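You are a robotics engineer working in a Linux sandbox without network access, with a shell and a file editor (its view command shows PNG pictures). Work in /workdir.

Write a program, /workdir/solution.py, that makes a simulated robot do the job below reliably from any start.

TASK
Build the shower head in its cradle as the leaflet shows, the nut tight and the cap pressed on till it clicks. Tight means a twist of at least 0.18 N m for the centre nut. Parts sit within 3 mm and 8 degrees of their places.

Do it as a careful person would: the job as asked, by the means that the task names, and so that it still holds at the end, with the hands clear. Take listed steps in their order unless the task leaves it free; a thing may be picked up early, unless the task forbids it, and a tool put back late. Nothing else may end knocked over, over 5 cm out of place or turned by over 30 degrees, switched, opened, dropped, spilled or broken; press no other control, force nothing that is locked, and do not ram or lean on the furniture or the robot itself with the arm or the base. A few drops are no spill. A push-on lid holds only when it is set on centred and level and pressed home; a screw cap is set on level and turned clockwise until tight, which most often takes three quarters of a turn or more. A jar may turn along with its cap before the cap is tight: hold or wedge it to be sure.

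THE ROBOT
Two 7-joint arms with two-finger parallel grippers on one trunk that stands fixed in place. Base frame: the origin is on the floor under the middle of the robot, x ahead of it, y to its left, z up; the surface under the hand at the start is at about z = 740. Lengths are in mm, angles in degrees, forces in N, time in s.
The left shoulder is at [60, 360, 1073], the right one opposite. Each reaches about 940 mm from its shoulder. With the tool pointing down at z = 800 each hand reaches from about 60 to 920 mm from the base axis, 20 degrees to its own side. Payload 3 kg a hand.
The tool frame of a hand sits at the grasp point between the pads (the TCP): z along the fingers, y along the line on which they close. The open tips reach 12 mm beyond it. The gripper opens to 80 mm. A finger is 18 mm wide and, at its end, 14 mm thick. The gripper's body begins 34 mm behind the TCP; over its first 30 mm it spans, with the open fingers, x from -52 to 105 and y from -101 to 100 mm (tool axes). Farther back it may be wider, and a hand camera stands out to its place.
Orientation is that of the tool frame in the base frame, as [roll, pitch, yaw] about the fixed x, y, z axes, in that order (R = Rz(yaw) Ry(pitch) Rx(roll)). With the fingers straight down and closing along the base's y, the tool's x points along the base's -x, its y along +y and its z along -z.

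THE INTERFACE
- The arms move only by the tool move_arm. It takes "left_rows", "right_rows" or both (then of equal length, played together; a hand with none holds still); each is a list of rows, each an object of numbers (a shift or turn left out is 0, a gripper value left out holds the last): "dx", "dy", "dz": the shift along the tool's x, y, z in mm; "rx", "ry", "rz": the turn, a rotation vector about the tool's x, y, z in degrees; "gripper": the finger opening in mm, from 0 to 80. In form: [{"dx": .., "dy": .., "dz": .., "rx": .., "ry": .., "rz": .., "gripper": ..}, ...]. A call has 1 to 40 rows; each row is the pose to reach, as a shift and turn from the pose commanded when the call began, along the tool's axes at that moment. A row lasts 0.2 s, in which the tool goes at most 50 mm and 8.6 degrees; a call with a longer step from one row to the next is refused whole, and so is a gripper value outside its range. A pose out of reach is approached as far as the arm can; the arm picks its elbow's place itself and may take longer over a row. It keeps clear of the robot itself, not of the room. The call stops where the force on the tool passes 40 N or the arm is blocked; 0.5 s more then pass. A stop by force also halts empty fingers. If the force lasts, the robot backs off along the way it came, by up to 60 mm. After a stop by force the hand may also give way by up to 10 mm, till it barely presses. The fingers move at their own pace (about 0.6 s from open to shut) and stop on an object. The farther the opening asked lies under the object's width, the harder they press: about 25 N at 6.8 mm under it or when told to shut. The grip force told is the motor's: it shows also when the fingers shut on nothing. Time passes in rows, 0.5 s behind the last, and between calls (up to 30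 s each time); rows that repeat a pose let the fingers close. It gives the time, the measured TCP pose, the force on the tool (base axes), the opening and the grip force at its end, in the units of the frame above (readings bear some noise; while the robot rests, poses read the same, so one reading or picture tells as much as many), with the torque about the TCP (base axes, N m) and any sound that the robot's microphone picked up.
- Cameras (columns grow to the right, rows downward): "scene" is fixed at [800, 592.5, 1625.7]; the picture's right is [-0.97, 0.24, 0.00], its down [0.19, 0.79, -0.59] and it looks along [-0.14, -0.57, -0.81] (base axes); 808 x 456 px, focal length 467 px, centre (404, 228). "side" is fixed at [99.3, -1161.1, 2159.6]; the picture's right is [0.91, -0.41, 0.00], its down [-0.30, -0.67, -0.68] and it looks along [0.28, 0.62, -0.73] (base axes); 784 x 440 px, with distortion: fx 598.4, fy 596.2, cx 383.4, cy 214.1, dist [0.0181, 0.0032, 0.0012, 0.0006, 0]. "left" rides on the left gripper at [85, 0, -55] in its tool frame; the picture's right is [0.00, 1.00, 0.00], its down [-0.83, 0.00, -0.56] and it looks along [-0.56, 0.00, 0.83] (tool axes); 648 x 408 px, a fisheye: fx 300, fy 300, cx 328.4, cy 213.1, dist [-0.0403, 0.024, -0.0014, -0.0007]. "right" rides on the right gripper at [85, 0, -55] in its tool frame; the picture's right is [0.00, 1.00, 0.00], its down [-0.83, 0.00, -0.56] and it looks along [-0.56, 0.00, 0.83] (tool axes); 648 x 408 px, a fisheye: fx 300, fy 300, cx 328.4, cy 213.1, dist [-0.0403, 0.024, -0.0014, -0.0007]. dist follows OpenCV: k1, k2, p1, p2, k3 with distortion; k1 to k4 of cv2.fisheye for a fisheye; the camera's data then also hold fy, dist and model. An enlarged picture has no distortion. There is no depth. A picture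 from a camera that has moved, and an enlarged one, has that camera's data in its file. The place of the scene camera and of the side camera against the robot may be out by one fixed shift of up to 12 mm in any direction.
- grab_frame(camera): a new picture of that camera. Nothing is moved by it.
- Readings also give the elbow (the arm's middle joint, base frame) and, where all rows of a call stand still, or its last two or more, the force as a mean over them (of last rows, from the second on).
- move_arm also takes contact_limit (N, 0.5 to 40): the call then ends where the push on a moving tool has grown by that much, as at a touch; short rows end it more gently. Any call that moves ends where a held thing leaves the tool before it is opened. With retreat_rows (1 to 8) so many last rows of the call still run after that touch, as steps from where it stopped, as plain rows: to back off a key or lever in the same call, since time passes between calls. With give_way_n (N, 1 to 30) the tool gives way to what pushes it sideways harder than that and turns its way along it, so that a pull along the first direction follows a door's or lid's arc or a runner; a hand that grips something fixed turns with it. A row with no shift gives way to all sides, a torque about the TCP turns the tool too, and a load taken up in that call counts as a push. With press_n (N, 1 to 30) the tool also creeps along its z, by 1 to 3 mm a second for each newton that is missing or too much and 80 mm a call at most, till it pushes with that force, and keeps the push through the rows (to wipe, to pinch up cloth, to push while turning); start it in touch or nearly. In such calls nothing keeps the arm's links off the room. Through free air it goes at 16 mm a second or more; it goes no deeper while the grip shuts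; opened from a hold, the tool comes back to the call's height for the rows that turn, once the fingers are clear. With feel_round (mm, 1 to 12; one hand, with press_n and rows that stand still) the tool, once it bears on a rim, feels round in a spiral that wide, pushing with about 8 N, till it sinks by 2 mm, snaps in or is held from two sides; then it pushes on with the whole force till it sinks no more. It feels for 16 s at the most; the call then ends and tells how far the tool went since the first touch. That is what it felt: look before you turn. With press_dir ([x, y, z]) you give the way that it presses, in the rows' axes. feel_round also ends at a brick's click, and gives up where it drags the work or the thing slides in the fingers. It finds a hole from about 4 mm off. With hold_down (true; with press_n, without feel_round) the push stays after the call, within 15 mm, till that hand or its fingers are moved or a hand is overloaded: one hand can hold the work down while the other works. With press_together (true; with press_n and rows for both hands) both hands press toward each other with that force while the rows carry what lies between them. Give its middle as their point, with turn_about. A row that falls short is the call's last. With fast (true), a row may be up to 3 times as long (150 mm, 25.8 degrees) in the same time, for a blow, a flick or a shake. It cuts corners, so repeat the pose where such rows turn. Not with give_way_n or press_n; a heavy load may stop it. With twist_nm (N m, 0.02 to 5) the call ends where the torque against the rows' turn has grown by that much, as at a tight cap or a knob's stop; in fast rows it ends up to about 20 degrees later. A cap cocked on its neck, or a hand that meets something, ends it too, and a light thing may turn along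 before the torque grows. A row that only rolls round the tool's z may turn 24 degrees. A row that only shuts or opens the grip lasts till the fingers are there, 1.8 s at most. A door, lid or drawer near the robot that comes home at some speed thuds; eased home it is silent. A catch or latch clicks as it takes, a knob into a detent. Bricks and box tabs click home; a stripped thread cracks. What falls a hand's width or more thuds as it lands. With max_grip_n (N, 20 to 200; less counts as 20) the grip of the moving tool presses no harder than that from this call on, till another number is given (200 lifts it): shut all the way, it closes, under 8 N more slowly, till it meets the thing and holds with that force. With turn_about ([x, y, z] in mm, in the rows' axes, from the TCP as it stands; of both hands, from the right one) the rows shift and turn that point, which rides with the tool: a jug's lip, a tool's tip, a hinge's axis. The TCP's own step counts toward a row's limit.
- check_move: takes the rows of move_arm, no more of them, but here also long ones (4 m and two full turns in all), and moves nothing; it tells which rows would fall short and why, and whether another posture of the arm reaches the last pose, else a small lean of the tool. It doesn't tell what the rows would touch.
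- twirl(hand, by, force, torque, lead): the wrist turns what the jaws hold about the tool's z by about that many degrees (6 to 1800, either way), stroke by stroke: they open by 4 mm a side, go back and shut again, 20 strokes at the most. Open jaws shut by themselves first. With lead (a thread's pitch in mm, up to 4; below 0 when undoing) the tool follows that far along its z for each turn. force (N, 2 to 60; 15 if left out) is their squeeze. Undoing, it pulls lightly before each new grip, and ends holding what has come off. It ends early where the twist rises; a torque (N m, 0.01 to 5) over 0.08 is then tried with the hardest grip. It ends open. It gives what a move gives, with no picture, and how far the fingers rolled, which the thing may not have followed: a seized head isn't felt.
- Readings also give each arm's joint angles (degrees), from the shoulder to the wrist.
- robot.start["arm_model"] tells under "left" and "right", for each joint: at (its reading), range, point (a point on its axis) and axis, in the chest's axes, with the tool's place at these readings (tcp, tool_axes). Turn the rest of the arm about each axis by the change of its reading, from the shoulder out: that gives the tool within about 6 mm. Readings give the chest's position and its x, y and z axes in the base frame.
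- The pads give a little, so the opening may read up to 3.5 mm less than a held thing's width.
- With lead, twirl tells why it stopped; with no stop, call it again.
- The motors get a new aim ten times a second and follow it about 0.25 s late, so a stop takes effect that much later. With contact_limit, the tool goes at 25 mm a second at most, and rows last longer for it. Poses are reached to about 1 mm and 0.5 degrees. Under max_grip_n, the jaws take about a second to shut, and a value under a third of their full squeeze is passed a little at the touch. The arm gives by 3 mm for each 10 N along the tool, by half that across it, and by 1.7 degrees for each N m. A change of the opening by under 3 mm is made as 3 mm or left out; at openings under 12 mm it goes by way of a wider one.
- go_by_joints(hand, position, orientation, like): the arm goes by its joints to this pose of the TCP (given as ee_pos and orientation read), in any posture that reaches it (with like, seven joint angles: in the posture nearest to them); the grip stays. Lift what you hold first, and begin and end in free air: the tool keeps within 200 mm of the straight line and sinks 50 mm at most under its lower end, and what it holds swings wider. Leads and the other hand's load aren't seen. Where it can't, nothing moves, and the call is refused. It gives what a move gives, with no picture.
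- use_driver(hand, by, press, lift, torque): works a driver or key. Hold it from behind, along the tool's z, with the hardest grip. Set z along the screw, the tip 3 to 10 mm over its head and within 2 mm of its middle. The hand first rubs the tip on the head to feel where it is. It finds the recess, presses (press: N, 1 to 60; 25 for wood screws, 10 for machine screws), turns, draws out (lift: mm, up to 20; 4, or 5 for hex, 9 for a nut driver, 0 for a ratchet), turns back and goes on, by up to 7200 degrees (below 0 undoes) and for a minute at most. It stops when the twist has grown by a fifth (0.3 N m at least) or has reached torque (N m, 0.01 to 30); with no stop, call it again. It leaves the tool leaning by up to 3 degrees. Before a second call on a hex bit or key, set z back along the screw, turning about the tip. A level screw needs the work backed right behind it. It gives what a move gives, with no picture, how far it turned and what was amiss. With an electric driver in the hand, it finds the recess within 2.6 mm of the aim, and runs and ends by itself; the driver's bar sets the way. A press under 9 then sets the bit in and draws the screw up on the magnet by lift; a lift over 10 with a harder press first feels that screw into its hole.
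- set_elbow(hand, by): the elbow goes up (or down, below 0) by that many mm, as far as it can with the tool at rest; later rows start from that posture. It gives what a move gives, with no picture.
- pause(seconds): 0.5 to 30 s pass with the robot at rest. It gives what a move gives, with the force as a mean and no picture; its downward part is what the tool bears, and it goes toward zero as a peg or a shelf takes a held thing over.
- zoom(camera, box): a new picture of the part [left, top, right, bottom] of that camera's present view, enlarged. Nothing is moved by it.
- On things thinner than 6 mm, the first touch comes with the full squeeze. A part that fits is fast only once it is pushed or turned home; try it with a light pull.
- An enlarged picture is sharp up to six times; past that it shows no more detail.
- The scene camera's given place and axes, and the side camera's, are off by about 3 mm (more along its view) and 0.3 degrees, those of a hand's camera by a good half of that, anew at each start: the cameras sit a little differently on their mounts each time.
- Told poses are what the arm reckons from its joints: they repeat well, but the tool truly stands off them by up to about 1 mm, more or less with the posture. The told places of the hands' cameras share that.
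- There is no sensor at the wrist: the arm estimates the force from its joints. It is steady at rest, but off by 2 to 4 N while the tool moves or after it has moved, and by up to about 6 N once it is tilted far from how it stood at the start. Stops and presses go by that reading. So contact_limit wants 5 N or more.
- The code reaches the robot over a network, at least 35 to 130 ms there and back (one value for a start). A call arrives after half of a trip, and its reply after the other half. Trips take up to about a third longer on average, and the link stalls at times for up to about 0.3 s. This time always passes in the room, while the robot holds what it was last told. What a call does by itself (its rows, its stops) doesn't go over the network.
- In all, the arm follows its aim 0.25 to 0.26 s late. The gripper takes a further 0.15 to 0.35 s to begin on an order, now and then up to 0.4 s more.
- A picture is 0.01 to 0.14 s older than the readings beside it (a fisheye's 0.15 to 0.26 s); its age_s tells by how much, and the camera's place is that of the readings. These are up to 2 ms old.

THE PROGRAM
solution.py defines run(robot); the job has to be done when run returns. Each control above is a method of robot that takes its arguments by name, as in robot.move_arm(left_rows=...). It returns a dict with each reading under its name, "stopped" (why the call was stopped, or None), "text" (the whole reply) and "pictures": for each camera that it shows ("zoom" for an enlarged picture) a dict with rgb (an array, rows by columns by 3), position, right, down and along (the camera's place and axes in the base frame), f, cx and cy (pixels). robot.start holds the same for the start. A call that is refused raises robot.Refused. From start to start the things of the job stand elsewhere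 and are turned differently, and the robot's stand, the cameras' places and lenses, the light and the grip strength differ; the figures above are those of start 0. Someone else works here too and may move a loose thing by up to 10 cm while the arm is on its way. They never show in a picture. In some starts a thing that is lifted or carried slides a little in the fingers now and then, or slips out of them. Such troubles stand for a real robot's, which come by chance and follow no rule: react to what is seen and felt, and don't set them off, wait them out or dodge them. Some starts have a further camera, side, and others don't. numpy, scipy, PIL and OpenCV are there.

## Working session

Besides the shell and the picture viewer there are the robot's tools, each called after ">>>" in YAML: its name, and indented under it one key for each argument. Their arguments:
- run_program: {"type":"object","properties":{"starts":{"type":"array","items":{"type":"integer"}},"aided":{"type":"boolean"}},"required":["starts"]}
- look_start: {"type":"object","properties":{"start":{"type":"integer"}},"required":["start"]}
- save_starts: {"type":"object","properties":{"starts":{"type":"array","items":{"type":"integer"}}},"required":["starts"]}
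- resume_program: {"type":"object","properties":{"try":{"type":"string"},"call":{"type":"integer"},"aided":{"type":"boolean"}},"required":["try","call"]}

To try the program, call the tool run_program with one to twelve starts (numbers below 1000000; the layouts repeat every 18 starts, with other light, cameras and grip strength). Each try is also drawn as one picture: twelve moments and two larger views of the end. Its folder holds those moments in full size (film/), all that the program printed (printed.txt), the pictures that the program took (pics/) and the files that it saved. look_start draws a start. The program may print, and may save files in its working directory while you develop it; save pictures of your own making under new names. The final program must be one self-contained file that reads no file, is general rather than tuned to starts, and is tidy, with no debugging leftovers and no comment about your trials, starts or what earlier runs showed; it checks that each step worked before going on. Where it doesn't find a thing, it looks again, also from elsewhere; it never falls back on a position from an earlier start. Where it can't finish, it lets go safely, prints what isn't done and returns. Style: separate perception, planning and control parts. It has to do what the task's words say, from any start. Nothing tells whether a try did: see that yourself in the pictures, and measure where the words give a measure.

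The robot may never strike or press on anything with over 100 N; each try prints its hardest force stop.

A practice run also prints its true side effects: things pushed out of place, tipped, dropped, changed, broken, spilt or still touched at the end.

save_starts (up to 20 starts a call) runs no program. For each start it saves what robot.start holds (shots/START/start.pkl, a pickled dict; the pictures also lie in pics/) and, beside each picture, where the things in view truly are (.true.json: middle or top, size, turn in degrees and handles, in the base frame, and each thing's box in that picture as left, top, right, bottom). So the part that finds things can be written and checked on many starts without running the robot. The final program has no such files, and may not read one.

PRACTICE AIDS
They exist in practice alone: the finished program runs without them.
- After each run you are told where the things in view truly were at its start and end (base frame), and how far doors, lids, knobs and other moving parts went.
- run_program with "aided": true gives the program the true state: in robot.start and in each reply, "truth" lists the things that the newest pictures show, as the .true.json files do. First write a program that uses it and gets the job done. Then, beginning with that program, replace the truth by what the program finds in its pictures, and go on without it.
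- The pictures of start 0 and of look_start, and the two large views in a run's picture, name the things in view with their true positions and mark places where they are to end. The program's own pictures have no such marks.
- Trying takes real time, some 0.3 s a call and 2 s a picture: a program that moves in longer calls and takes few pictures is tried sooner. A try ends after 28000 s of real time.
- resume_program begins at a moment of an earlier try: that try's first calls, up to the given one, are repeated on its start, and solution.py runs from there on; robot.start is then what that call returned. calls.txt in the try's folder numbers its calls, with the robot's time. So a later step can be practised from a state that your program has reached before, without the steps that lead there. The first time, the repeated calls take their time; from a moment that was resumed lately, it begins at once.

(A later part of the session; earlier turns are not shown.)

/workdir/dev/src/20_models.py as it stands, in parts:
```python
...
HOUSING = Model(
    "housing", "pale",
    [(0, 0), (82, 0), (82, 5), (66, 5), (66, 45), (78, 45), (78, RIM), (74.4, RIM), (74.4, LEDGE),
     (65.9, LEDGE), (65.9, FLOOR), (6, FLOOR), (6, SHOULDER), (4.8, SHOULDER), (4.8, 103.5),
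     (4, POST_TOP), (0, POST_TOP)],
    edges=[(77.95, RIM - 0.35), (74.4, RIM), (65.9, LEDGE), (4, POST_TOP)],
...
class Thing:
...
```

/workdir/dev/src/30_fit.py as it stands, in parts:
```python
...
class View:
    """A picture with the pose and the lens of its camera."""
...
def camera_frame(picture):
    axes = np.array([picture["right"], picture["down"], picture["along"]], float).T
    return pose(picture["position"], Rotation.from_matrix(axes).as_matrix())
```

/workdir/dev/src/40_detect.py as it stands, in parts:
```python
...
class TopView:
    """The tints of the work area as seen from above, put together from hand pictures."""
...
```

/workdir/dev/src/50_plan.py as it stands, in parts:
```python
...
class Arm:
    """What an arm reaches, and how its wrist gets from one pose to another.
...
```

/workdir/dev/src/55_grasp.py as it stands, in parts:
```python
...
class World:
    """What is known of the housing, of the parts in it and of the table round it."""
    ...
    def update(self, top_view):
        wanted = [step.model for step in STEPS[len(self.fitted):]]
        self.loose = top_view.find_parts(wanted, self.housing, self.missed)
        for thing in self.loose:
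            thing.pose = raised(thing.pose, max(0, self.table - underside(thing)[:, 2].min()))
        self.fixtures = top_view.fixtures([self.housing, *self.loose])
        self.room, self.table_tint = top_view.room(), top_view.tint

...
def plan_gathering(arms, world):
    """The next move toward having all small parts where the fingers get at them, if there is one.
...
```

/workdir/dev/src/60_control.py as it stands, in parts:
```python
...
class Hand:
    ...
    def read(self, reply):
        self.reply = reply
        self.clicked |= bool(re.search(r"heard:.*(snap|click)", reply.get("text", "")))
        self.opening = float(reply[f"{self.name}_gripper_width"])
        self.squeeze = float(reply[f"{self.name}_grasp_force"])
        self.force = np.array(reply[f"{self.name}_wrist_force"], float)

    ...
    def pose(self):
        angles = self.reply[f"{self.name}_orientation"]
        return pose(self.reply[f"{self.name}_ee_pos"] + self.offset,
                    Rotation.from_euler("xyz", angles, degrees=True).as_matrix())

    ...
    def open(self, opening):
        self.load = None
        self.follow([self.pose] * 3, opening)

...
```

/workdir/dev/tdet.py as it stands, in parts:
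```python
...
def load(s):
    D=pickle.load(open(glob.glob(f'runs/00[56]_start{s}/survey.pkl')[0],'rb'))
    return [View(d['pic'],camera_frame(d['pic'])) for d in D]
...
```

```bash
cd /workdir; cat dev/src/40_detect.py; ls runs/034_start305/pics | tail -30; ls -la --time-style=full-iso runs/034_start305/fits | tail -4; ls -la --time-style=full-iso runs/034_start305/log.txt runs/034_start305/film | head -5; free -m
```

```text
# Log brightness, redness and blueness against the table top: mean and spread.
TINTS = {
    "table": ((-0.10, 0.01, -0.01), (0.40, 0.055, 0.065)),
    "pale": ((0.50, 0.19, -0.23), (0.30, 0.06, 0.07)),
    "dark": ((-0.65, 0.16, -0.19), (0.25, 0.06, 0.07)),
    "green": ((-0.06, -0.44, -0.66), (0.35, 0.17, 0.17)),
    "blue": ((0.10, -0.34, 0.23), (0.35, 0.10, 0.08)),
    "red": ((-0.21, 0.95, -0.27), (0.35, 0.27, 0.12)),
    "brass": ((0.00, 0.35, -0.90), (0.45, 0.075, 0.20)),
    "orange": ((0.12, 0.65, -1.03), (0.35, 0.10, 0.18)),
    "wood": ((0.22, 0.39, -0.52), (0.30, 0.06, 0.08)),
}


def colour_features(rgb):
    red, green, blue = np.moveaxis(np.log(cv2.GaussianBlur(rgb.astype(np.float32), (0, 0), 0.8) + 6), -1, 0)
    return np.stack([(red + green + blue) / 3, red - green, blue - green], axis=-1)


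def table_colour(features, seed=None):
    """The commonest colour among the features, or the one nearest to the seed."""
    colour = np.median(features, axis=0) if seed is None else seed
    for _ in range(3):
        near = np.linalg.norm((features - colour)[:, 1:], axis=1) < 0.09
        if near.sum() > 200:
            colour = np.median(features[near], axis=0)
    return colour


def tint_shares(features):
    """How likely each tint is, for features that are taken against the table."""
    likelihoods = []
    for mean, spread in TINTS.values():
        distance = np.sum(((features - np.float32(mean)) / np.float32(spread)) ** 2, axis=-1)
        likelihoods.append((1 + distance / 8) ** -5.5 / np.prod(spread, dtype=np.float32))
    likelihoods = np.stack(likelihoods, axis=-1)
    return likelihoods / likelihoods.sum(axis=-1, keepdims=True)


def widened(mask, size):
    return ndimage.maximum_filter(mask, size)


def opened(mask, size):
    """The mask without what is narrower than `size` cells."""
    return widened(ndimage.minimum_filter(mask, size), size)


class TopView:
    """The tints of the work area as seen from above, put together from hand pictures."""
    CELL = 2
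    SIDE = 684      # how far to either side parts are looked for
    SHAPE = tuple(AREA_SIZE // CELL)
    PLACES = np.moveaxis(np.indices(SHAPE, float), 0, -1) * CELL + AREA_CORNER

    def __init__(self, views, table):
        self.views, self.table = views, table
        self._layers = {}
        self._shares, colours = [], []
        for view in views:
            features = colour_features(view.rgb)
            pixels, weights = self._footprint(view, 0)
            colours.append(table_colour(sample(features, pixels[weights > 0.1])))
            self._shares.append(tint_shares(features - colours[-1]).astype(np.float32))
        self.tint = np.median(colours, axis=0)      # of the table top

    def _footprint(self, view, height):
        points = np.dstack([self.PLACES, np.full(self.SHAPE, self.table + height)])
        local = (points - view.eye) @ view.frame[:3, :3]
        pixels = view.project(points)
        clear = (view.contains(pixels) & (local[..., 1] < 0.22 * local[..., 2])     # short of the fingers
                 & (np.hypot(local[..., 0], local[..., 1]) < 1.5 * local[..., 2]))  # within the lens
        steepness = (view.eye[2] - points[..., 2]) / np.linalg.norm(local, axis=-1)
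        return pixels, clear * steepness ** 10

    def layer(self, height):
        """The share of each tint, and the cells that were seen, for things of this height."""
        if height not in self._layers:
            total, weight = np.zeros((*self.SHAPE, len(TINTS)), np.float32), np.zeros(self.SHAPE, np.float32)
            for view, shares in zip(self.views, self._shares):
                pixels, weights = self._footprint(view, height)
                seen = weights > 0
                columns, rows = np.round(pixels[seen]).astype(int).T
                total[seen] += shares[rows, columns] * weights[seen, None]
                weight += weights
            shares = np.moveaxis(total / np.maximum(weight, 1e-9)[..., None], -1, 0)
            self._layers[height] = dict(zip(TINTS, shares)), weight > 0.01
        return self._layers[height]

    def ring_mean(self, values, seen, inner, outer):
        """For each cell, the mean of the values seen in a ring round it."""
        reach = math.ceil(outer / self.CELL)
        radii = self.CELL * np.hypot(*np.mgrid[-reach:reach + 1, -reach:reach + 1])
        kernel = np.float32((radii >= inner) & (radii <= outer))
        total, count = (cv2.filter2D(np.float32(image), -1, kernel / kernel.sum(), borderType=cv2.BORDER_CONSTANT)
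                        for image in (values * seen, seen))
        return total / np.maximum(count, 0.75)

    def peaks(self, scores, least, spacing):
        """Places of the best scores, the best first."""
        scores, found = cv2.GaussianBlur(scores, (0, 0), 0.8), []
        while scores.max() > least and len(found) < 6:
            place = self.PLACES[np.unravel_index(scores.argmax(), self.SHAPE)]
            found.append(place)
            scores[self.disc(place, spacing)] = 0
        return found

    def disc(self, place, radius):
        return np.sum((self.PLACES - place[:2]) ** 2, axis=-1) < radius ** 2

    def candidates(self, model, allowed=True):
        """Where the model's tint fills its shape and not its surroundings."""
        height = {HOUSING: RIM, SEAL: 14}.get(model, 12 if model.height > 14 else 7)
        shares, seen = self.layer(height)
        own, radius = shares[model.tint], model.radius
        if model is SEAL:
            scores = self.ring_mean(own, seen, 66, 74) - np.maximum(self.ring_mean(own, seen, 48, 58),
                                                                    self.ring_mean(own, seen, 82, 90))
        elif model.large:
            own = own + shares["dark"]
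            scores = self.ring_mean(own, seen, 0.8 * radius, radius - 2) - self.ring_mean(own, seen, radius + 2, radius + 12)
            scores = np.minimum(scores, self.ring_mean(own, seen, 12, 30))
        else:
            scores = (self.ring_mean(own, seen, model.bore, 0.9 * radius)
                      - self.ring_mean(own, seen, radius + 5, radius + 12))
        return self.peaks(scores * allowed, 0.3, 1.5 * radius)

    def hole_yaw(self, place):
        """The turn of the six holes or sockets of a disc."""
        shares, _ = self.layer(12)
        angles = np.radians(np.arange(0, 360, 3))
        circle = np.stack([np.cos(angles), np.sin(angles)], axis=1)
        cells = (place + np.multiply.outer(POD_CIRCLE + np.array([-3, 0, 3]), circle) - AREA_CORNER) / self.CELL
        pale = sample(np.ascontiguousarray(shares["pale"]), cells[..., ::-1]).mean(axis=0)
        return math.degrees(np.angle(np.sum(-pale * np.exp(6j * angles)))) / 6

    def confirm(self, model, place, blockers):
        """Fits a large thing's outline in the picture that shows it best."""
        height = 0 if model is HOUSING else 5
        guess = Thing(model, upright([*place, self.table + height], self.hole_yaw(place) if model.sixfold else 0))
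        rim = [guess.middle + model.radius * direction(angle) for angle in range(0, 360, 30)]

        def worth(view):
            pixels = view.project(rim)
            shown = np.mean(view.contains(pixels) & (pixels[:, 1] < view.centre[1] + 0.25 * view.focal[1]))
            return shown ** 2 * view.scale(guess.middle)

        spread = [5, 5, 6, 0.3, 0.3, 0] if model is HOUSING else [4, 4, 5, 4, 4, 3 * bool(model.sixfold)]
        return max((EdgeFit(view, guess, spread, blockers).solve()
                    for view in sorted(self.views, key=worth)[-2:]),
                   key=lambda fit: fit.support * min(fit.count, 250))

    def find_housing(self):
        fits = [self.confirm(HOUSING, place, []) for place in self.candidates(HOUSING)[:3]]
        best = max(fits, key=lambda fit: fit.support, default=None)
        return Thing(HOUSING, pose(best.pose[:3, 3])) if best and best.support > 0.6 else None

    def bulk(self, things):
        """The cells that are neither table nor these things: the leaflet, the floor, the unseen."""
        shares, seen = self.layer(7)
        other = ~seen | (shares["table"] < 0.5) | (np.abs(self.PLACES[..., 1]) > self.SIDE)
        for thing in things:
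            other &= ~self.disc(thing.middle, thing.model.radius * (1.5 if thing.model is HOUSING else 1.1))
        return opened(~opened(~other, 5), 33)

    def backdrop(self, things):
        """The cells from which on something tall, such as the leaflet, rises behind the table top."""
        bulk = self.bulk(things)
        foot = bulk & self.layer(7)[1] & np.maximum.accumulate(~bulk, axis=0)
        return np.maximum.accumulate(opened(foot, 5), axis=0)

    def find_parts(self, wanted, housing, missed=()):
        """The loose parts in view, for a list of the models that are still to be fitted.

        Places where a thing was `missed` before come last.
        """
        options = []
        for model in [model for model in (SEAL, CARRIER, FACE) if model in wanted]:
            for place in self.candidates(model, ~self.disc(housing.middle, 110))[:3]:
                fit = self.confirm(model, place, [housing])
                if fit.support > 0.55 and fit.count > 100:
                    options.append((fit.support, Thing(model, fit.pose)))
        things = []
        for _, thing in sorted(options, key=lambda option: -option[0]):
            if all(other.model is not thing.model and apart(other.pose, thing.pose) > 40 for other in things):
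                things.append(thing)
        known = [housing, *things]
        allowed = ~widened(self.bulk(known) | self.backdrop(known), 9)
        allowed &= ~self.disc(housing.middle, HOUSING.radius + 8)
        for thing in things:
            if thing.model is not SEAL:
                allowed &= ~self.disc(thing.middle, thing.model.radius - 10)
        for model in dict.fromkeys(wanted):
            if not model.large:
                found = [Thing(model, pose([*place, self.table])) for place in self.candidates(model, allowed)]
                found.sort(key=lambda thing: sum(other.model is model and apart(other.pose, thing.pose) < 15
                                                 for other in missed))
                things += found[:wanted.count(model)]
        return things

    def fixtures(self, things):
        """Heights over the table of what stands there besides these things."""
        shares, seen = self.layer(REST_HEIGHT)
        wood = seen & (shares["wood"] + shares["brass"] + shares["orange"] > 0.4)
        for thing in things:
            if thing.model is HOUSING or not thing.model.large:
                wood &= ~self.disc(thing.middle, thing.model.radius + 2)
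        backdrop = self.backdrop([thing for thing in things if thing.model.large])
        slope = np.minimum(LEAFLET_SLOPE * self.CELL * np.cumsum(backdrop, axis=0), LEAFLET_HEIGHT)
        return np.maximum(REST_HEIGHT * opened(wood, 3), widened(slope, 3))

    def room(self):
        """For each cell, how far the bare table top reaches round it."""
        shares, seen = self.layer(7)
        return self.CELL * ndimage.distance_transform_edt(seen & ~opened(shares["table"] < 0.5, 3))
075_right.json
075_right.png
079_zoom.json
079_zoom.png
087_left.json
087_left.png
095_left.json
095_left.png
098_left.json
098_left.png
100_left.json
100_left.png
102_left.json
102_left.png
104_left.json
104_left.png
106_left.json
106_left.png
110_right.json
110_right.png
112_right.json
112_right.png
114_right.json
114_right.png
116_right.json
116_right.png
118_right.json
118_right.png
121_right.json
121_right.png
-rw-r--r-- 1 agent agent  65596 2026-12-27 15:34:05.110033189 +0000 042.jpg
-rw-r--r-- 1 agent agent  66892 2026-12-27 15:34:05.505605382 +0000 043.jpg
-rw-r--r-- 1 agent agent  73223 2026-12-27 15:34:05.990883085 +0000 044.jpg
-rw-r--r-- 1 agent agent  72712 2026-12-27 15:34:06.258033244 +0000 045.jpg
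-rw-r--r-- 1 agent agent 16765 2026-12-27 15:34:06.242033243 +0000 runs/034_start305/log.txt

runs/034_start305/film:
total 2944
drwxr-xr-x 2 agent agent   4096 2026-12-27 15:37:19.306042473 +0000 .
               total        used        free      shared  buff/cache   available
Mem:            3984         378        2883          13         974        3606
Swap:              0           0           0
```

```bash
cd /workdir; cat dev/src/10_base.py dev/src/30_fit.py
```

```text
"""Assemble a shower head in its cradle with a two-armed robot.

Sections: geometry, part models, perception, planning, control, the job.
Lengths are in mm, angles in degrees, forces in N.  A pose is a 4 x 4 matrix;
the frame of a part lies in the middle of its underside, z along its axis.
"""
import contextlib
import functools
import itertools
import math
import re
from dataclasses import dataclass, field

import cv2
import numpy as np
from scipy import ndimage
from scipy.optimize import least_squares
from scipy.spatial.transform import Rotation


# ------------------------------------------------------------------ geometry

UP = np.array([0.0, 0.0, 1.0])
AREA_CORNER, AREA_SIZE = np.array([220, -720]), np.array([940, 1440])    # what the maps cover


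def pose(position=(0, 0, 0), rotation=None):
    matrix = np.eye(4)
    matrix[:3, 3] = position
    if rotation is not None:
        matrix[:3, :3] = rotation
    return matrix


def turn(vector):
    """Rotation matrix of a rotation vector."""
    return Rotation.from_rotvec(np.array(vector, float), degrees=True).as_matrix()


def turn_vector(rotation):
    return Rotation.from_matrix(rotation).as_rotvec(degrees=True)


def inverse(frame):
    return pose(-frame[:3, :3].T @ frame[:3, 3], frame[:3, :3].T)


def apply(frame, points):
    return np.asarray(points, float) @ frame[:3, :3].T + frame[:3, 3]


def apply_each(frames, points):
    frames = np.reshape(frames, (-1, 4, 4))
    return points @ frames[:, :3, :3].transpose(0, 2, 1) + frames[:, None, :3, 3]


def shifted(frame, shift):
    return pose(shift) @ frame


def raised(frame, height):
    return shifted(frame, UP * height)


def upright(position, yaw=0.0):
    return pose(position, turn(UP * yaw))


def turned(frame, angle):
    """A pose turned about its own z."""
    return frame @ upright((0, 0, 0), angle)


def wrap(angle, period=360.0):
    return (angle + period / 2) % period - period / 2


def unit(vectors):
    return vectors / np.linalg.norm(vectors, axis=-1, keepdims=True)


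def heading(vectors):
    return np.degrees(np.arctan2(vectors[..., 1], vectors[..., 0]))


def direction(angle):
    return np.array([math.cos(math.radians(angle)), math.sin(math.radians(angle)), 0.0])


def yaw_of(frame):
    return heading(frame[:3, 0])


def tilt_of(frame):
    return math.degrees(math.acos(np.clip(frame[2, 2], -1, 1)))


def apart(a, b):
    """Horizontal distance between the origins of two poses."""
    return float(np.linalg.norm(a[:2, 3] - b[:2, 3]))


def pointing(yaw, lean=0.0):
    """Tool rotation with the fingers down, the hand camera facing `yaw`,
    and the fingers swung toward `yaw` by `lean`."""
    return turn(UP * yaw) @ turn([0, -lean, 0]) @ np.diag([-1.0, 1.0, -1.0])


# ---------------------------------------------------------------- perception

class View:
    """A picture with the pose and the lens of its camera."""

    def __init__(self, picture, frame):
        self.rgb = np.asarray(picture["rgb"])
        self.frame = frame
        self.eye = frame[:3, 3]
        self.focal = np.array([picture["f"], picture.get("fy", picture["f"])], float)
        self.centre = np.array([picture["cx"], picture["cy"]], float)
        self.model = picture.get("model")
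        self.distortion = picture.get("dist")
        self.size = np.array(self.rgb.shape[1::-1])
        self._gradients = {}

    def project(self, points):
        local = (np.asarray(points, float) - self.eye) @ self.frame[:3, :3]
        depth = local[..., 2:]
        if self.model == "fisheye":
            radius = np.maximum(np.linalg.norm(local[..., :2], axis=-1, keepdims=True), 1e-9)
            angle = np.arctan2(radius, depth)
            bent = angle * np.polyval([*self.distortion[3::-1], 1.0], angle ** 2)
            plane = local[..., :2] * bent / radius
        else:
            plane = local[..., :2] / np.maximum(depth, 1e-3)
        return plane * self.focal + self.centre

    def contains(self, pixels, margin=3):
        return np.all((pixels > margin) & (pixels < self.size - 1 - margin), axis=-1)

    def scale(self, point):
        """Pixels per mm at a point."""
        return self.focal[0] / max(np.linalg.norm(point - self.eye), 1.0)

    def edge_strength(self, pixels, normals, blur):
        """Contrast across the normals, less the contrast along the edge."""
        blur = round(blur, 1)
        if blur not in self._gradients:
            smooth = cv2.GaussianBlur(np.sqrt(self.rgb.astype(np.float32) / 255 + 0.02), (0, 0), blur)
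            self._gradients[blur] = [cv2.Sobel(smooth, -1, *axis) * (blur / 8)
                                     for axis in ((1, 0), (0, 1))]
        gx, gy = (sample(image, pixels) for image in self._gradients[blur])
        nx, ny = normals[..., :1], normals[..., 1:]
        across = np.linalg.norm(gx * nx + gy * ny, axis=-1)
        along = np.linalg.norm(gx * ny - gy * nx, axis=-1)
        return np.maximum(across - 1.5 * along, 0.0)


def sample(image, pixels):
    """Interpolated values of an image at an array of pixel places of any shape."""
    flat = np.asarray(pixels, np.float32).reshape(-1, 2)
    count, width = len(flat), 1024
    flat = np.pad(flat, ((0, -count % width + width), (0, 0))).reshape(-1, width, 2)
    values = cv2.remap(image, flat, None, cv2.INTER_LINEAR)
    return values.reshape(-1, *image.shape[2:])[:count].reshape(*pixels.shape[:-1], *image.shape[2:])


def visible_outline(view, thing, blockers):
    """The edge points and tangents of a thing that nothing hides, in its own frame."""
    points, tangents = thing.model.outline(apply(inverse(thing.pose), view.eye))
    places = apply(thing.pose, points)
    seen = view.contains(view.project(places), margin=6)
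    rays = view.eye - places[seen]
    rays /= np.linalg.norm(rays, axis=1, keepdims=True)
    steps = np.concatenate([np.arange(0.8, 20, 0.8), np.arange(20, 170, 1.6)])
    steps = steps[steps < np.linalg.norm(view.eye - thing.middle) - 10]
    paths = places[seen, None] + steps[:, None] * rays[:, None]
    hidden = np.zeros(len(paths), bool)
    for blocker in [thing, *blockers]:
        hidden |= blocker.encloses(paths).any(axis=1)
    seen[seen] = ~hidden
    return points[seen], tangents[seen]


@dataclass
class Fit:
    pose: np.ndarray
    support: float      # share of the visible outline that lies on edges of the picture
    count: int          # number of visible outline points


class EdgeFit:
    """Finds the pose of a thing by laying its outline on the edges of a picture.

    `spread` is the doubt about the guess: shifts along and turns about `axes`.
    """
    BLURS = np.array([1.0, 1.5, 2.3, 3.5, 5.5, 8.0])
    FAINT = 0.004       # weakest contrast that counts as an edge

    def __init__(self, view, thing, spread, blockers=(), axes=np.eye(3)):
        self.view, self.thing, self.blockers, self.axes = view, thing, blockers, axes
        self.spread = np.maximum(np.array(spread, float), 1e-3)
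        self.scale = view.scale(thing.middle)

    def solve(self):
        change = np.zeros(6)
        for improve in (self._search, self._polish):
            moved = Thing(self.thing.model, self._poses(change[None])[0])
            self.points, self.tangents = visible_outline(self.view, moved, self.blockers)
            if len(self.points) < 15:
                return Fit(self.thing.pose, 0.0, 0)
            change = improve(change)
        tolerance = max(1.3, 0.22 * self.scale)
        offsets, strengths, _ = self._nearest_edges(change, 2.5 * tolerance)
        support = np.mean((np.abs(offsets) < tolerance) & (strengths > self.FAINT))
        return Fit(self._poses(change[None])[0], float(support), len(self.points))

    def _poses(self, changes):
        changes = changes * self.spread
        turns = turn(changes[:, 3:] @ self.axes.T)
        middle, guess = self.thing.middle, self.thing.pose
        poses = np.tile(np.eye(4), (len(changes), 1, 1))
        poses[:, :3, :3] = turns @ guess[:3, :3]
        poses[:, :3, 3] = middle + changes[:, :3] @ self.axes.T + turns @ (guess[:3, 3] - middle)
        return poses

    def _pixels(self, changes, points):
        return self.view.project(apply_each(self._poses(changes), points))

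    def _normals(self, change):
        along = (self._pixels(change[None], self.points + 0.05 * self.tangents)
                 - self._pixels(change[None], self.points))[0]
        along /= np.linalg.norm(along, axis=1, keepdims=True) + 1e-12
        return along[:, ::-1] * [1, -1]

    def _search(self, mean):
        """Cross-entropy search, from a blurred picture to a sharp one."""
        random = np.random.default_rng(0)
        covariance = np.eye(6)
        chosen = slice(None, None, max(1, len(self.points) // 220))
        for stage in range(14):
            changes = random.multivariate_normal(mean, covariance, 900 if stage == 0 else 260)
            changes[0] = mean
            pixels, normals = self._pixels(changes, self.points[chosen]), self._normals(mean)[chosen]
            scatter = np.sqrt(np.mean(np.sum((pixels - pixels[0]) * normals, axis=-1) ** 2))
            if scatter < 0.6:
                break
            blur = self.BLURS[np.abs(self.BLURS - scatter / 3.5).argmin()]
            strength = self.view.edge_strength(pixels, normals, blur)
            scores = np.mean(strength / (strength + 0.02), axis=1) - 0.002 * np.sum(changes ** 2, axis=1)
            best = changes[np.argsort(-scores)[:24]]
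            weights = np.log(25 / np.arange(1, 25))
            mean = np.average(best, axis=0, weights=weights)
            covariance = 0.8 * np.cov(best.T, aweights=weights) + 0.2 * covariance
        return mean

    def _nearest_edges(self, change, reach):
        pixels, normals = self._pixels(change[None], self.points)[0], self._normals(change)
        steps = np.linspace(-reach, reach, 2 * int(4 * reach) + 1)
        strength = self.view.edge_strength(pixels[:, None] + steps[:, None] * normals[:, None],
                                           normals[:, None], 1.0)
        strength = ndimage.gaussian_filter1d(strength, 1.5, axis=1, mode="nearest")
        peaks = np.zeros_like(strength)
        inner = strength[:, 1:-1]
        peaks[:, 1:-1] = inner * ((inner >= strength[:, :-2]) & (inner > strength[:, 2:]))
        best = np.argmax(peaks * np.exp(-2 * (steps / reach) ** 2), axis=1)
        return steps[best], peaks[np.arange(len(best)), best], normals

    def _polish(self, change):
        """Gauss-Newton steps toward the nearest edges."""
        noise = max(0.7, 0.1 * self.scale)
        for reach in noise * np.array([5, 4, 3, 3, 3]):
            offsets, strengths, normals = self._nearest_edges(change, reach)
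            pixels = self._pixels(np.vstack([change, change + 1e-3 * np.eye(6)]), self.points)
            slopes = np.sum((pixels[1:] - pixels[0]) * normals, axis=-1).T / 1e-3
            weights = strengths ** 2 / (strengths ** 2 + (2 * self.FAINT) ** 2)
            weights = weights / (noise ** 2 + offsets ** 2) * min(1.0, 40 / len(offsets))
            change = change + np.linalg.solve(slopes.T @ (weights[:, None] * slopes) + np.eye(6),
                                              slopes.T @ (weights * offsets) - change)
        return change


def best_fit(view, thing, spreads, blockers=(), axes=np.eye(3)):
    """Tries ever wider doubts about a guess until the outline fits well."""
    best = None
    for spread in spreads:
        fit = EdgeFit(view, thing, spread, blockers, axes).solve()
        if best is None or fit.support > best.support + 0.06:
            best = fit
        if best.support > 0.8:
            break
    return best


def camera_frame(picture):
    axes = np.array([picture["right"], picture["down"], picture["along"]], float).T
    return pose(picture["position"], Rotation.from_matrix(axes).as_matrix())
```

```bash
cd /workdir; for d in runs/034_*; do echo $d $(stat -c %y $d/survey0.png | cut -c12-19) $(stat -c %y $d/log.txt | cut -c12-19) $(stat -c %y $d/film | cut -c12-19); done; grep -n "loose\|>> \|offsets" runs/034_start305/log.txt | cut -c1-400; ls runs/034_start305/states; dmesg 2>/dev/null | tail -5; cat /sys/fs/cgroup/memory.events /sys/fs/cgroup/memory.max /sys/fs/cgroup/memory.peak 2>/dev/null; cat dev/tdet.py | head -40
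```

```text
runs/034_start300 15:32:20 15:54:37 15:54:59
runs/034_start301 15:32:18 15:52:02 15:52:22
runs/034_start302 15:31:58 15:53:04 15:53:24
runs/034_start303 15:32:07 15:58:15 15:58:41
runs/034_start304 15:32:25 15:57:23 15:57:46
runs/034_start305 15:31:49 15:34:06 15:37:19
runs/034_start306 15:32:02 15:54:32 15:54:52
runs/034_start307 15:31:51 15:56:07 15:56:31
runs/034_start308 15:32:17 15:53:31 15:53:52
1:>> find_world   [call 0]
57:   offsets [array([-0.09, -0.19, -0.02]), array([0.09, 0.19, 0.02])] [array([ 83.39,  -0.31, -56.79]), array([ 85.34,  -1.22, -55.83])]
58:>> survey   [call 36]
73:>> update   [call 62]
88:   loose [('spray fac', 869, -375, 751), ('seal', 633, 143, 751), ('pod carri', 811, 129, 759), ('strainer', 604, -472, 745), ('flow limi', 828, -24, 745), ('rain pod', 558, -284, 750), ('rain pod', 680, -404, 750), ('rain pod', 616, -368, 750), ('mist pod', 728, -342, 750), ('mist pod', 616, -176, 750), ('mist pod', 526, -356, 750), ('turbine', 684, -230, 745), ('centre nu', 638, 288, 746), ('
89:>> bring_in strainer  [call 62]
90:>> gather   [call 62]
91:>> take grasp(pod carrier@[811.16 129.37 751.41] tilt 0.4 yaw -28.0 L yaw -64 lean -0 open 34 cost 7.0) None  [call 62]
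101:>> put_aside   [call 69]
104:>> measure_load   [call 70]
114:>> survey   [call 75]
130:>> update   [call 102]
62_bring_in.pkl
import sys,time,glob,pickle,json
for f in sorted(glob.glob('dev/src/[1-4]*.py')): exec(open(f).read())
src=open('dev/colstat.py').read(); exec(src[src.index('def truth'):src.index('def feat')])
np.set_printoptions(precision=1,suppress=True,linewidth=170)
NAMES={'white strainer':STRAINER,'flow limiter':LIMITER,'rubber seal':SEAL,'pod carrier':CARRIER,'rain pod':RAIN_POD,'mist pod':MIST_POD,'pulse turbine':TURBINE,'spray face':FACE,'centre nut':NUT,'trim cap':CAP,'shower housing':HOUSING}
W=[STRAINER,LIMITER,SEAL,CARRIER]+[RAIN_POD]*3+[MIST_POD]*3+[TURBINE,FACE,NUT,CAP]
COL=np.array([(90,60,30),(255,255,255),(0,0,0),(0,255,0),(255,120,0),(0,0,255),(0,200,200),(0,130,255),(110,150,190)],float)
def load(s):
    D=pickle.load(open(glob.glob(f'runs/00[56]_start{s}/survey.pkl')[0],'rb'))
    return [View(d['pic'],camera_frame(d['pic'])) for d in D]
def paint(tv,h=7):
    sh,seen=tv.layer(h); im=(np.stack(list(sh.values()),-1)@COL*seen[...,None]).astype(np.uint8); return im
if __name__=='__main__':
  ims=[]
  for s in map(int,sys.argv[1:]):
    t0=time.time(); tv=TopView(load(s),740); H=tv.find_housing(); th=tv.find_parts(W,H); out=[]; sc=[]
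    for t in truth(s):
        m=NAMES.get(t['name'])
        if not m: continue
        c=[x for x in th+[H] if x.model is m]; d=[np.linalg.norm(x.middle[:2]-t['centre'][:2]) for x in c]
        if not c or min(d)>6: out.append('%s %s'%(m.name,'MISSING' if not c else 'off %.0f'%min(d)))
        elif m.large:
            x=c[0]; e=(x.middle[2]-t['centre'][2] if m is not HOUSING else 0,tilt_of(x.pose)-t['tilt'],wrap(yaw_of(x.pose)-t['yaw']-90,60) if m.sixfold else 0)
            if abs(e[0])>6 or abs(e[1])>2 or abs(e[2])>3: out.append('%s %s'%(m.name,np.array(e)))
    low=sorted((round(x.score,2),x.model.name) for x in th if not x.model.large)[:2]
    print(s,'%.1fs'%(time.time()-t0),out,low)
    im=paint(tv); b=tv.bulk([H]+[x for x in th if x.model.large]); im[b]=im[b]*.5+[60,0,60]
    for x in th+[H]: cv2.circle(im,tuple(int(v) for v in ((x.middle[:2]-tv.CORNER)/2)[::-1]),int(x.model.radius/2+3),(255,0,255),1)
    ims.append(im[::-1,::-1].copy())
  sys.path.insert(0,'dev'); from mont import mont; mont(ims[:4],2,'view/a.png',1)
```

```bash
cd /workdir; cat > dev/t305.py <<'E'
import sys,time,glob,pickle,json,resource,faulthandler
faulthandler.dump_traceback_later(60)
for f in sorted(glob.glob('dev/src/[1-5]*.py')): exec(open(f).read())
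def lp(f):
    d=json.load(open(f[:-4]+'.json')); d['rgb']=cv2.imread(f)[...,::-1].copy(); return d
fs=sorted(f for f in glob.glob('runs/034_start305/pics/*.png') if 'zoom' not in f)[-12:]
print(fs, lp(fs[0]).keys())
def mem(): return resource.getrusage(0).ru_maxrss//1024
print('mem',mem())
views=[View(lp(f),camera_frame(lp(f))) for f in fs]
t=time.time(); tv=TopView(views,740); print('topview',time.time()-t,mem())
w=World(Thing(HOUSING,pose([700,-50,740]))); w.update(tv); print('update',time.time()-t,mem())
print([(t.model.name,np.round(t.middle)) for t in w.loose])
arms=[Arm(np.array([60,360,1073.])),Arm(np.array([60,-360,1073.]))]
print(plan_gathering(arms,w)[1], time.time()-t,mem())
E
python3 dev/t305.py
```

```text
['runs/034_start305/pics/095_left.png', 'runs/034_start305/pics/098_left.png', 'runs/034_start305/pics/100_left.png', 'runs/034_start305/pics/102_left.png', 'runs/034_start305/pics/104_left.png', 'runs/034_start305/pics/106_left.png', 'runs/034_start305/pics/110_right.png', 'runs/034_start305/pics/112_right.png', 'runs/034_start305/pics/114_right.png', 'runs/034_start305/pics/116_right.png', 'runs/034_start305/pics/118_right.png', 'runs/034_start305/pics/121_right.png'] dict_keys(['position', 'right', 'down', 'along', 'f', 'cx', 'cy', 'fy', 'dist', 'model', 'age_s', 'rgb'])
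mem 104
topview 1.4442319869995117 281
update 5.930908441543579 435
[('spray face', array([ 868., -374.,  750.])), ('seal', array([633., 144., 749.])), ('pod carrier', array([522., 371., 749.])), ('strainer', array([ 602., -470.,  744.])), ('flow limiter', array([828., -24., 744.])), ('rain pod', array([ 678., -404.,  750.])), ('rain pod', array([ 558., -284.,  750.])), ('rain pod', array([ 616., -368.,  750.])), ('mist pod', array([ 726., -342.,  750.])), ('mist pod', array([ 614., -174.,  750.])), ('mist pod', array([ 524., -356.,  750.])), ('turbine', array([ 682., -230.,  745.])), ('centre nut', array([638., 290., 746.])), ('trim cap', array([738., 328., 748.]))]
<bound method Sweeper.rake of <__main__.Sweeper object at 0x7f41be56c050>> 20.77479887008667 582
```

```bash
cd /workdir; cat dev/src/45_stray.py dev/src/35_calib.py dev/src/20_models.py; cat dev/thunt.py | head -30; cat dev/tstray.py | head -40
```

```text
class Hunt:
    """Finds a dropped part in several pictures, whichever way up it has come to rest.

    `rest` tells, for sets of points, how far they have to rise to lie on what is under them.
    """
    TILTS = [(0, 55), (60, 125), (150, 180)]

    def __init__(self, views, model, table_tint, known, rest):
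        self.views, self.model, self.known, self.rest = views, model, known, rest
        self.random = np.random.default_rng(0)
        self.surface = model.surface - UP * model.height / 2
        self.filling = self.surface[::len(self.surface) // 40 + 1] * (1 if model.by_wall else 0.85)
        points, tangents = model.outline(UP)
        chosen = slice(None, None, len(points) // 90 + 1)
        self.edges, self.tangents = points[chosen] - UP * model.height / 2, tangents[chosen]
        self.tints = [self._unexplained_tint(view, table_tint) for view in views]

    def _unexplained_tint(self, view, table_tint):
        features = colour_features(view.rgb)
        shares = tint_shares(features - table_colour(features.reshape(-1, 3), table_tint))
        share = shares[..., list(TINTS).index(self.model.tint)].astype(np.float32)
        for thing in self.known:
            if thing.model.tint == self.model.tint and not thing.model.by_wall:
                pixels = view.project(thing.surface())
                cv2.fillConvexPoly(share, cv2.convexHull(np.int32(np.clip(pixels, -2000, 2000))), 0.5)
        return share

    def _resting(self, places, rotations):
        """Poses of the part's middle."""
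        frames = np.tile(np.eye(4), (len(places), 1, 1))
        frames[:, :3, :3], frames[:, :2, 3] = rotations, places
        frames[:, 2, 3] = np.concatenate([self.rest(apply_each(batch, self.surface))
                                          for batch in self._batches(frames)])
        return frames

    @staticmethod
    def _batches(frames):
        return np.array_split(frames, len(frames) // 1500 + 1)

    def _scores(self, frames, doubt):
        scores = 0
        for view in self.views:
            pixels, ahead = (view.project(apply_each(frames, self.edges + step * self.tangents)) for step in (0, 0.1))
            normals = unit(ahead - pixels + 1e-9)[..., ::-1] * [1, -1]
            blur = np.clip(0.5 * doubt * view.scale(frames[0, :3, 3]), 1, 6)
            strength = view.edge_strength(pixels, normals, round(blur))
            scores += np.mean(strength / (strength + 0.02), axis=1)
        return scores / len(self.views) + 0.5 * self._tint_match(frames)

    def _tint_match(self, frames):
        return np.mean([sample(tint, view.project(apply_each(frames, self.filling)))
                        for view, tint in zip(self.views, self.tints)], axis=(0, 2))

    def _search(self, centre, reach, tilts):
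        """The best of many poses, bred through ever smaller changes."""
        random, count = self.random, 2000 + int(reach ** 2)
        angles = Rotation.from_euler("ZYZ", random.uniform([0, tilts[0], 0], [360, tilts[1], 60], (count, 3)), True)
        places = centre[:2] + reach * np.sqrt(random.random((count, 1))) * unit(random.normal(size=(count, 2)))
        frames = self._resting(places, angles.as_matrix())
        for doubt in np.array([4, 3, 2.2, 1.6, 1.1, 0.8, 0.6]) * (1.5 if self.model.large else 1):
            scores = np.concatenate([self._scores(batch, doubt) for batch in self._batches(frames)])
            best = frames[np.argsort(-scores)[:60]]
            frames = np.repeat(best, 20, axis=0)
            changes = random.normal(0, 0.6 * doubt, (len(frames), 5))
            changes[::20] = 0
            frames = self._resting(frames[:, :2, 3] + changes[:, 3:],
                                   turn(np.degrees(changes[:, :3] / self.model.radius)) @ frames[:, :3, :3])
        return frames[0] @ pose(-UP * self.model.height / 2)

    def _refined(self, guess):
        """The part near a guess, and the share of its outline that the pictures bear out."""
        model, part = self.model, Thing(self.model, guess)
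        doubt = np.array([1, 1, 1.5, 80 / model.radius, 80 / model.radius, 2 * bool(model.sixfold)])
        for view in self.views:
            part.pose = EdgeFit(view, part, doubt, self.known).solve().pose
        doubt *= [0.4, 0.4, 0.1, 0.2, 0.2, 0.2]
        return part, np.mean([EdgeFit(view, part, doubt, self.known).solve().support for view in self.views])

    def find(self, centre, reach):
        """The part, if it shows within reach of the centre."""
        model = self.model
        attitudes = self.TILTS[:1 if model.large else 2 if model.reversible else 3]
        part, support = max((self._refined(self._search(centre, reach, tilts)) for tilts in attitudes),
                            key=lambda result: result[1])
        if model.reversible and tilt_of(part.pose) > 90:
            part.pose = part.pose @ pose(UP * model.height, turn((180, 0, 0)))
        return part if support > 0.58 and self._tint_match(pose(part.middle, part.pose[:3, :3]))[0] > 0.35 else None


def calibrate(mount, sightings):
    """Corrects the told camera mount from sightings of the housing.

    A sighting is the tool's pose and the housing's pose in the camera's frame.
    Gives the mount and the housing's pose.
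    """
    marks = np.outer([RIM - 10, POST_TOP], UP)

    def corrected(values):
        return mount @ pose(values[:3], turn(values[3:6]))

    def mismatch(values):
        return np.concatenate([apply(tool @ corrected(values) @ seen, marks) - (values[6:] + marks)
                               for tool, seen in sightings]).ravel()

    def residuals(values):
        return np.concatenate([mismatch(values) / 0.3, values[:3] / 4.0, values[3:6] / 0.2])

    tool, seen = sightings[0]
    values = least_squares(residuals, [*np.zeros(6), *(tool @ mount @ seen)[:3, 3]], loss="soft_l1").x
    return corrected(values), pose(values[6:])


# --------------------------------------------------------------- part models

POD_CIRCLE = 46.0       # radius on which the six sockets and holes lie
FLOOR, LEDGE, RIM, SHOULDER, POST_TOP = 49.0, 61.0, 75.0, 94.8, 106.0   # heights in the housing
CARRIER_PLATE = 3.8     # thickness of the carrier under its sockets
TABLE_GUESS = 740.0     # until the cameras have measured it
REST_HEIGHT = 10        # the wooden rests
LEAFLET_SLOPE, LEAFLET_HEIGHT = 2.0, 275.0


@dataclass(eq=False)
class Model:
    """A part as a body of revolution; all figures are (radius, height)."""
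    name: str
    tint: str
    profile: list                               # outline of the solid
    edges: list                                 # circles that show as edges
    walls: list = field(default_factory=list)   # (radius, low, high) silhouettes
    sixfold: list = field(default_factory=list)  # circles round each socket or hole
    sockets: tuple = None                       # six raised rings
    grip: tuple = None                          # gripped wall's radius, finger tips' height
    grip_low: float = 1.2                       # lowest height that leaning tips may have
    by_wall: bool = False                       # a ring that is pinched by its wall
    reversible: bool = False                    # the same either way up
    hull: list = None                           # outline round blades that one sees through

    CELL = 0.2

    def __post_init__(self):
        corners = np.array(self.profile, float)
        self.radius, self.height = corners.max(axis=0)
        self.bore = corners[:, 0].min()
        self.large = self.radius > 50
        self._core = cv2.erode(self._section(self.profile), np.ones((5, 5), np.uint8)).astype(bool)
        solid = self._section(self.hull or self.profile)
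        self._tops = np.where(solid.any(axis=0),
                              (len(solid) - 1 - solid[::-1].argmax(axis=0)) * self.CELL, -np.inf)

    def _section(self, corners):
        cells = np.round(np.array(corners) / self.CELL).astype(np.int32)
        return cv2.fillPoly(np.zeros(cells.max(axis=0)[::-1] + 3, np.uint8), [cells], 1)

    @property
    def width(self):
        """What lies between the fingers."""
        return self.radius - self.bore if self.by_wall else 2 * self.grip[0]

    def encloses(self, points):
        """Which points of the part's frame lie well inside it."""
        column = (np.hypot(points[..., 0], points[..., 1]) / self.CELL).astype(int)
        row = np.floor(points[..., 2] / self.CELL).astype(int)
        rows, columns = self._core.shape
        return (row >= 0) & self._core[np.clip(row, 0, rows - 1), np.minimum(column, columns - 1)]

    def top(self, radius):
        """Height of the upper surface at these radii; minus infinity beside the part."""
        return self._tops[np.minimum((radius / self.CELL).astype(int), len(self._tops) - 1)]

    def surface(self):
        """Points all over the part."""
        corners = np.array(self.hull or self.profile, float)
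        stations = [station for start, end in zip(corners, np.roll(corners, 1, axis=0))
                    for station in np.linspace(start, end, math.ceil(abs(end - start)[0] / 9) + 1, endpoint=False)]
        return np.array([radius * direction(angle) + height * UP for radius, height in stations
                         for angle in np.linspace(0, 360, math.ceil(0.7 * radius), endpoint=False)])

    def outline(self, eye):
        """Points and tangents of the edges, for an eye given in the part's frame."""
        circles = [(np.zeros(3), *edge) for edge in self.edges]
        circles += [(POD_CIRCLE * direction(angle), *edge)
                    for edge in self.sixfold for angle in range(0, 360, 60)]
        points, tangents = [], []
        for centre, radius, height in circles:
            count = int(np.clip(2.5 * radius, 20, 110)) if centre.any() else int(np.clip(4 * radius, 40, 110))
            angles = np.arange(count) * (2 * np.pi / count)
            out = np.stack([np.cos(angles), np.sin(angles), 0 * angles], axis=1)
            points.append(centre + radius * out + height * UP)
            tangents.append(np.cross(UP, out))
        distance = np.hypot(eye[0], eye[1])
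        for radius, low, high in self.walls:
            if distance > 2 * radius:
                heights = np.arange(low + 0.7, high - 0.5, max(0.8, (high - low) / 24))
                for side in (-1, 1):
                    angle = heading(eye) + side * math.degrees(math.acos(radius / distance))
                    points.append(radius * direction(angle) + np.outer(heights, UP))
                    tangents.append(np.tile(UP, (len(heights), 1)))
        return np.concatenate(points), np.concatenate(tangents)


def ring(inner, outer, height):
    return [(inner, 0), (outer, 0), (outer, height), (inner, height)]


def pod(name, tint):
    return Model(name, tint, [(0, 0), (14, 0), (14, 10), (11.8, 10), (11.8, 18), (10, 20), (0, 20)],
                 edges=[(13.9, 0.4), (13.9, 10), (11.7, 18), (9.9, 20)],
                 walls=[(13.9, 0, 10), (11.7, 11, 18)], grip=(11.8, 11.5), grip_low=11.0)


HOUSING = Model(
    "housing", "pale",
    [(0, 0), (82, 0), (82, 5), (66, 5), (66, 45), (78, 45), (78, RIM), (74.4, RIM), (74.4, LEDGE),
     (65.9, LEDGE), (65.9, FLOOR), (6, FLOOR), (6, SHOULDER), (4.8, SHOULDER), (4.8, 103.5),
     (4, POST_TOP), (0, POST_TOP)],
    edges=[(77.95, RIM - 0.35), (74.4, RIM), (65.9, LEDGE), (4, POST_TOP)],
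    walls=[(6, FLOOR + 4, SHOULDER - 1)])
STRAINER = Model("strainer", "pale", ring(6.5, 17, 9),
                 edges=[(6.5, 9), (17, 8.55), (17, 0.3), (6.5, 0)], grip=(17, 2.5), reversible=True)
LIMITER = Model("flow limiter", "green", ring(6.5, 12.5, 8.5),
                edges=[(6.5, 8.5), (12.5, 8.1), (12.5, 0.3), (6.5, 0)],
                walls=[(12.5, 0, 8)], grip=(12.5, 2.0), reversible=True)
SEAL = Model("seal", "dark", ring(66.4, 73.1, 5.6),
             edges=[(66.4, 5.6), (73.1, 5.1), (66.4, 0.2), (73.1, 0.4)], grip=(69.75, 1.6), by_wall=True)
CARRIER = Model(
    "pod carrier", "pale",
    [(6.7, 0), (73.5, 0), (73.5, CARRIER_PLATE), (12, CARRIER_PLATE), (12, 14), (11, 15), (6.7, 15)],
    edges=[(73.5, 3.1), (73.5, 0.3), (6.7, 15), (12, 13.9)],
    sixfold=[(4.9, 3.7), (14.6, 7.9), (16.5, 7.4)], sockets=(16.5, 8.0), grip=(12, 9.0), grip_low=5.0)
RAIN_POD, MIST_POD = pod("rain pod", "blue"), pod("mist pod", "orange")
TURBINE = Model("turbine", "red", [(12.5, 0), (24, 0), (24, 1.2), (16.5, 1.2), (16.5, 9.3), (12.5, 9.3)],
                edges=[(12.5, 9.3), (16.5, 8.9), (24, 0.4), (12.5, 0)], grip=(24, 2.5),
                hull=ring(12.5, 24, 9.3))
FACE = Model(
    "spray face", "pale",
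    [(74.5, 0), (78, 0), (78, 10), (19, 10), (19, 18.5), (18, 19.7), (6.7, 19.7), (6.7, 7), (74.5, 7)],
    edges=[(78, 8.8), (77.3, 10), (6.7, 19.7), (19, 18.5), (18, 19.7)],
    sixfold=[(12.6, 10)], grip=(19, 11.5), grip_low=11.2)
NUT = Model("centre nut", "brass", ring(5.4, 15, 12),
            edges=[(5.4, 12), (15, 11.5), (15, 0.4)], grip=(15, 2.0), reversible=True)
CAP = Model("trim cap", "dark", [(15.3, 0), (19, 0), (19, 14), (16.9, 16), (0, 16), (0, 13), (15.3, 13)],
            edges=[(19, 14), (16.9, 16), (18.7, 0.3), (15.5, 0)], walls=[(18.7, 0, 10)], grip=(19, 4.0))


@dataclass(eq=False)
class Step:
    """One step of the leaflet."""
    model: Model
    seat: float             # height of the part's place
    guide: float            # height from which it has to be centred
    drop: float = 0.0       # how far over its place the fingers may let it go
    proud: float = 0.0      # how far over its place it rests until it is screwed or pressed on
    socket: float = None    # bearing of its socket on the carrier

    @property
    def poise(self):
        """The height from which the part is lowered."""
        return max(POST_TOP + 7, self.guide + 13)


CARRIER_SEAT = LEDGE + SEAL.height
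DECK = CARRIER_SEAT + CARRIER_PLATE
STEPS = [
    Step(STRAINER, FLOOR, SHOULDER, drop=16),
    Step(LIMITER, FLOOR + STRAINER.height, SHOULDER, drop=9),
    Step(SEAL, LEDGE, RIM, drop=14),
    Step(CARRIER, CARRIER_SEAT, SHOULDER, drop=5),
    *[Step(RAIN_POD, DECK, DECK + 4.2, drop=1.5, socket=angle) for angle in (60, 180, 300)],
    *[Step(MIST_POD, DECK, DECK + 4.2, drop=1.5, socket=angle) for angle in (0, 120, 240)],
    Step(TURBINE, DECK, CARRIER_SEAT + CARRIER.height, drop=10),
    Step(FACE, RIM, SHOULDER - 7, drop=6),
    Step(NUT, SHOULDER, POST_TOP, proud=9.2),
    Step(CAP, SHOULDER, SHOULDER + NUT.height, proud=2),
]
THREAD_PITCH = 1.5


@dataclass(eq=False)
class Thing:
    model: Model
    pose: np.ndarray

    @property
    def middle(self):
        return apply(self.pose, UP * self.model.height / 2)

    @property
    def tipped(self):
        """Whether it lies on its side or on its head."""
        return tilt_of(self.pose) > 45 and not self.model.large

    def is_astray(self, table):
        """Whether it lies otherwise than on the table or its rest, the right way up."""
        return tilt_of(self.pose) > 20 or self.pose[2, 3] > table + 28

    def surface(self):
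        return apply(self.pose, self.model.surface)

    def encloses(self, points):
        return self.model.encloses(apply(inverse(self.pose), points))

    def top(self, places):
        """Height of the upper surface over horizontal places."""
        offsets = places - self.middle[:2]
        if self.tipped:
            return np.where(np.linalg.norm(offsets, axis=-1) < self.model.radius, self.surface()[:, 2].max(), -np.inf)
        slope = offsets @ self.pose[:2, 2] / self.pose[2, 2]
        heights = self.model.top(np.linalg.norm(offsets, axis=-1))
        if self.model.sockets:
            radius, height = self.model.sockets
            for angle in range(0, 360, 60):
                centre = apply(self.pose, POD_CIRCLE * direction(angle))[:2]
                heights[np.linalg.norm(places - centre, axis=-1) < radius] = height
        return self.pose[2, 3] - slope + heights


@dataclass
class Gripper:
    """Fingers and palm at a tool pose, as far as they hide things from the camera."""
    pose: np.ndarray
    opening: float

    def encloses(self, points):
        x, y, z = np.moveaxis(apply(inverse(self.pose), points), -1, 0)
        out = np.abs(y) - self.opening / 2
        finger = (np.abs(x) < 11) & (z < 13) & (out > -1.2) & (out < np.clip(10 - z, 15.5, 29))
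        return finger | ((np.abs(x) < 33) & (z < -33))
import sys,time,glob,pickle,json,re
for f in sorted(glob.glob('dev/src/[1-5]*.py')): exec(open(f).read())
np.set_printoptions(precision=1,suppress=True,linewidth=170)
MODELS={m.name:m for m in (STRAINER,LIMITER,SEAL,CARRIER,RAIN_POD,MIST_POD,TURBINE,FACE,NUT,CAP)}
def mk(v): return View(dict(rgb=v['rgb'],f=v['f'],fy=v['fy'],cx=v['cx'],cy=v['cy'],model=v['model'],dist=v['dist']),v['frame'])
CASES={201:[('rain pod',625,-30,799,0),('mist pod',None),('trim cap',None)],
202:[('strainer',607,-116,793,0),('flow limiter',635,-111,793,0),('centre nut',626,-64,795,0),('turbine',None)],
203:[('seal',619,-102,786,37),('turbine',693,-23,813,88),('pod carrier',None),('centre nut',None)],
204:[('seal',613,36,782,40),('strainer',682,-78,793,0),('rain pod',677,-107,802,105)],
205:[('pod carrier',718,115,792,45),('mist pod',647,-26,799,0),('strainer',None),('seal',None)],
206:[('pod carrier',714,240,756,7),('spray face',None),('mist pod',None),('trim cap',None)],
207:[('rain pod',613,-75,825,21),('mist pod',669,-88,824,104),('turbine',642,-104,827,32),('spray face',None)],
209:[('strainer',616,-1,793,0),('flow limiter',612,-65,819,0),('centre nut',642,20,795,0),('trim cap',677,14,797,180)]}
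for s in [int(a) for a in sys.argv[1:]] or CASES:
    D=pickle.load(open('runs/028_start%d/drop.pkl'%s,'rb'))
    w=World(Thing(HOUSING,D['h'])); w.fitted=[Thing(MODELS[n],p) for n,p in D['fitted']]
    sv=[mk(v) for v in D['views'] if v['kind']=='survey']
    tv=TopView(sv,w.table); w.update(tv)
    for c in CASES[s]:
        m=MODELS[c[0]]
        V=[mk(v) for v in D['views'] if v['kind']==('whole' if m.large else 'zoom')][:3]
        t=time.time()
        known=[x for x in w.things() if not (m.large and x.model is m)]
        ter=Terrain(w.table,w.fixtures,known)
        H=Hunt(V,m,tv.tint,known,lambda p:ter.overlap(p,1))
        p=H.find(w.housing.middle,HOUSING.radius+m.radius*m.large)
        print(s,c,'%.1fs'%(time.time()-t),'|',' ; '.join('%.2f/%.2f %s t%.0f'%(a,c,b.middle.round().astype(int),tilt_of(b.pose)) for a,b,c in H.results),'' if p is None else 'FOUND',flush=True)
import sys
sys.path.insert(0,'dev')
exec(open('dev/wl.py').read())
rng=np.random.default_rng(0)
for K,m in ((0,STRAINER),(1,LIMITER),(4,RAIN_POD),(7,MIST_POD),(9,MIST_POD),(10,TURBINE),(12,NUT),(13,CAP)):
    w=world(3); w.loose=[]
    for st in STEPS[:K]: w.add_fitted(Thing(st.model,w.seat(st)),st)
    ter=w.terrain(); S=m.surface-UP*m.height/2; out=[]
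    for tilt in (0,104 if m.height>18 else 90,180):
        ok=n=0; t=time.time()
        for i in range(60):
            if n>=8: break
            place=w.housing.pose[:2,3]+rng.uniform(20,62)*direction(rng.uniform(0,360))[:2]
            F=pose([*place,0],turn(tilt*direction(rng.uniform(0,360))))
            F[2,3]=ter.overlap(apply(F,S),1)
            p=Thing(m,F@pose(-UP*m.height/2))
            if p.surface()[:,2].min()-w.table>[50,50,76,76,76,92,92,92][[0,1,4,7,9,10,12,13].index(K)]: continue
            w.loose=[p]; g=plan_grasp(ARMS,p,w); n+=1
            if g:
                load=Thing(m,inverse(g.local)); sp=plan_parking(g.arm,load,g.tool[:3,3],w)
                ok+=sp is not None; last=(round(tilt_of(sp)) if sp is not None else None)
        out.append('t%d %d/%d -> %s (%.1fs)'%(tilt,ok,n,last,(time.time()-t)/max(n,1)))
    print(K,m.name,out,flush=True)
```

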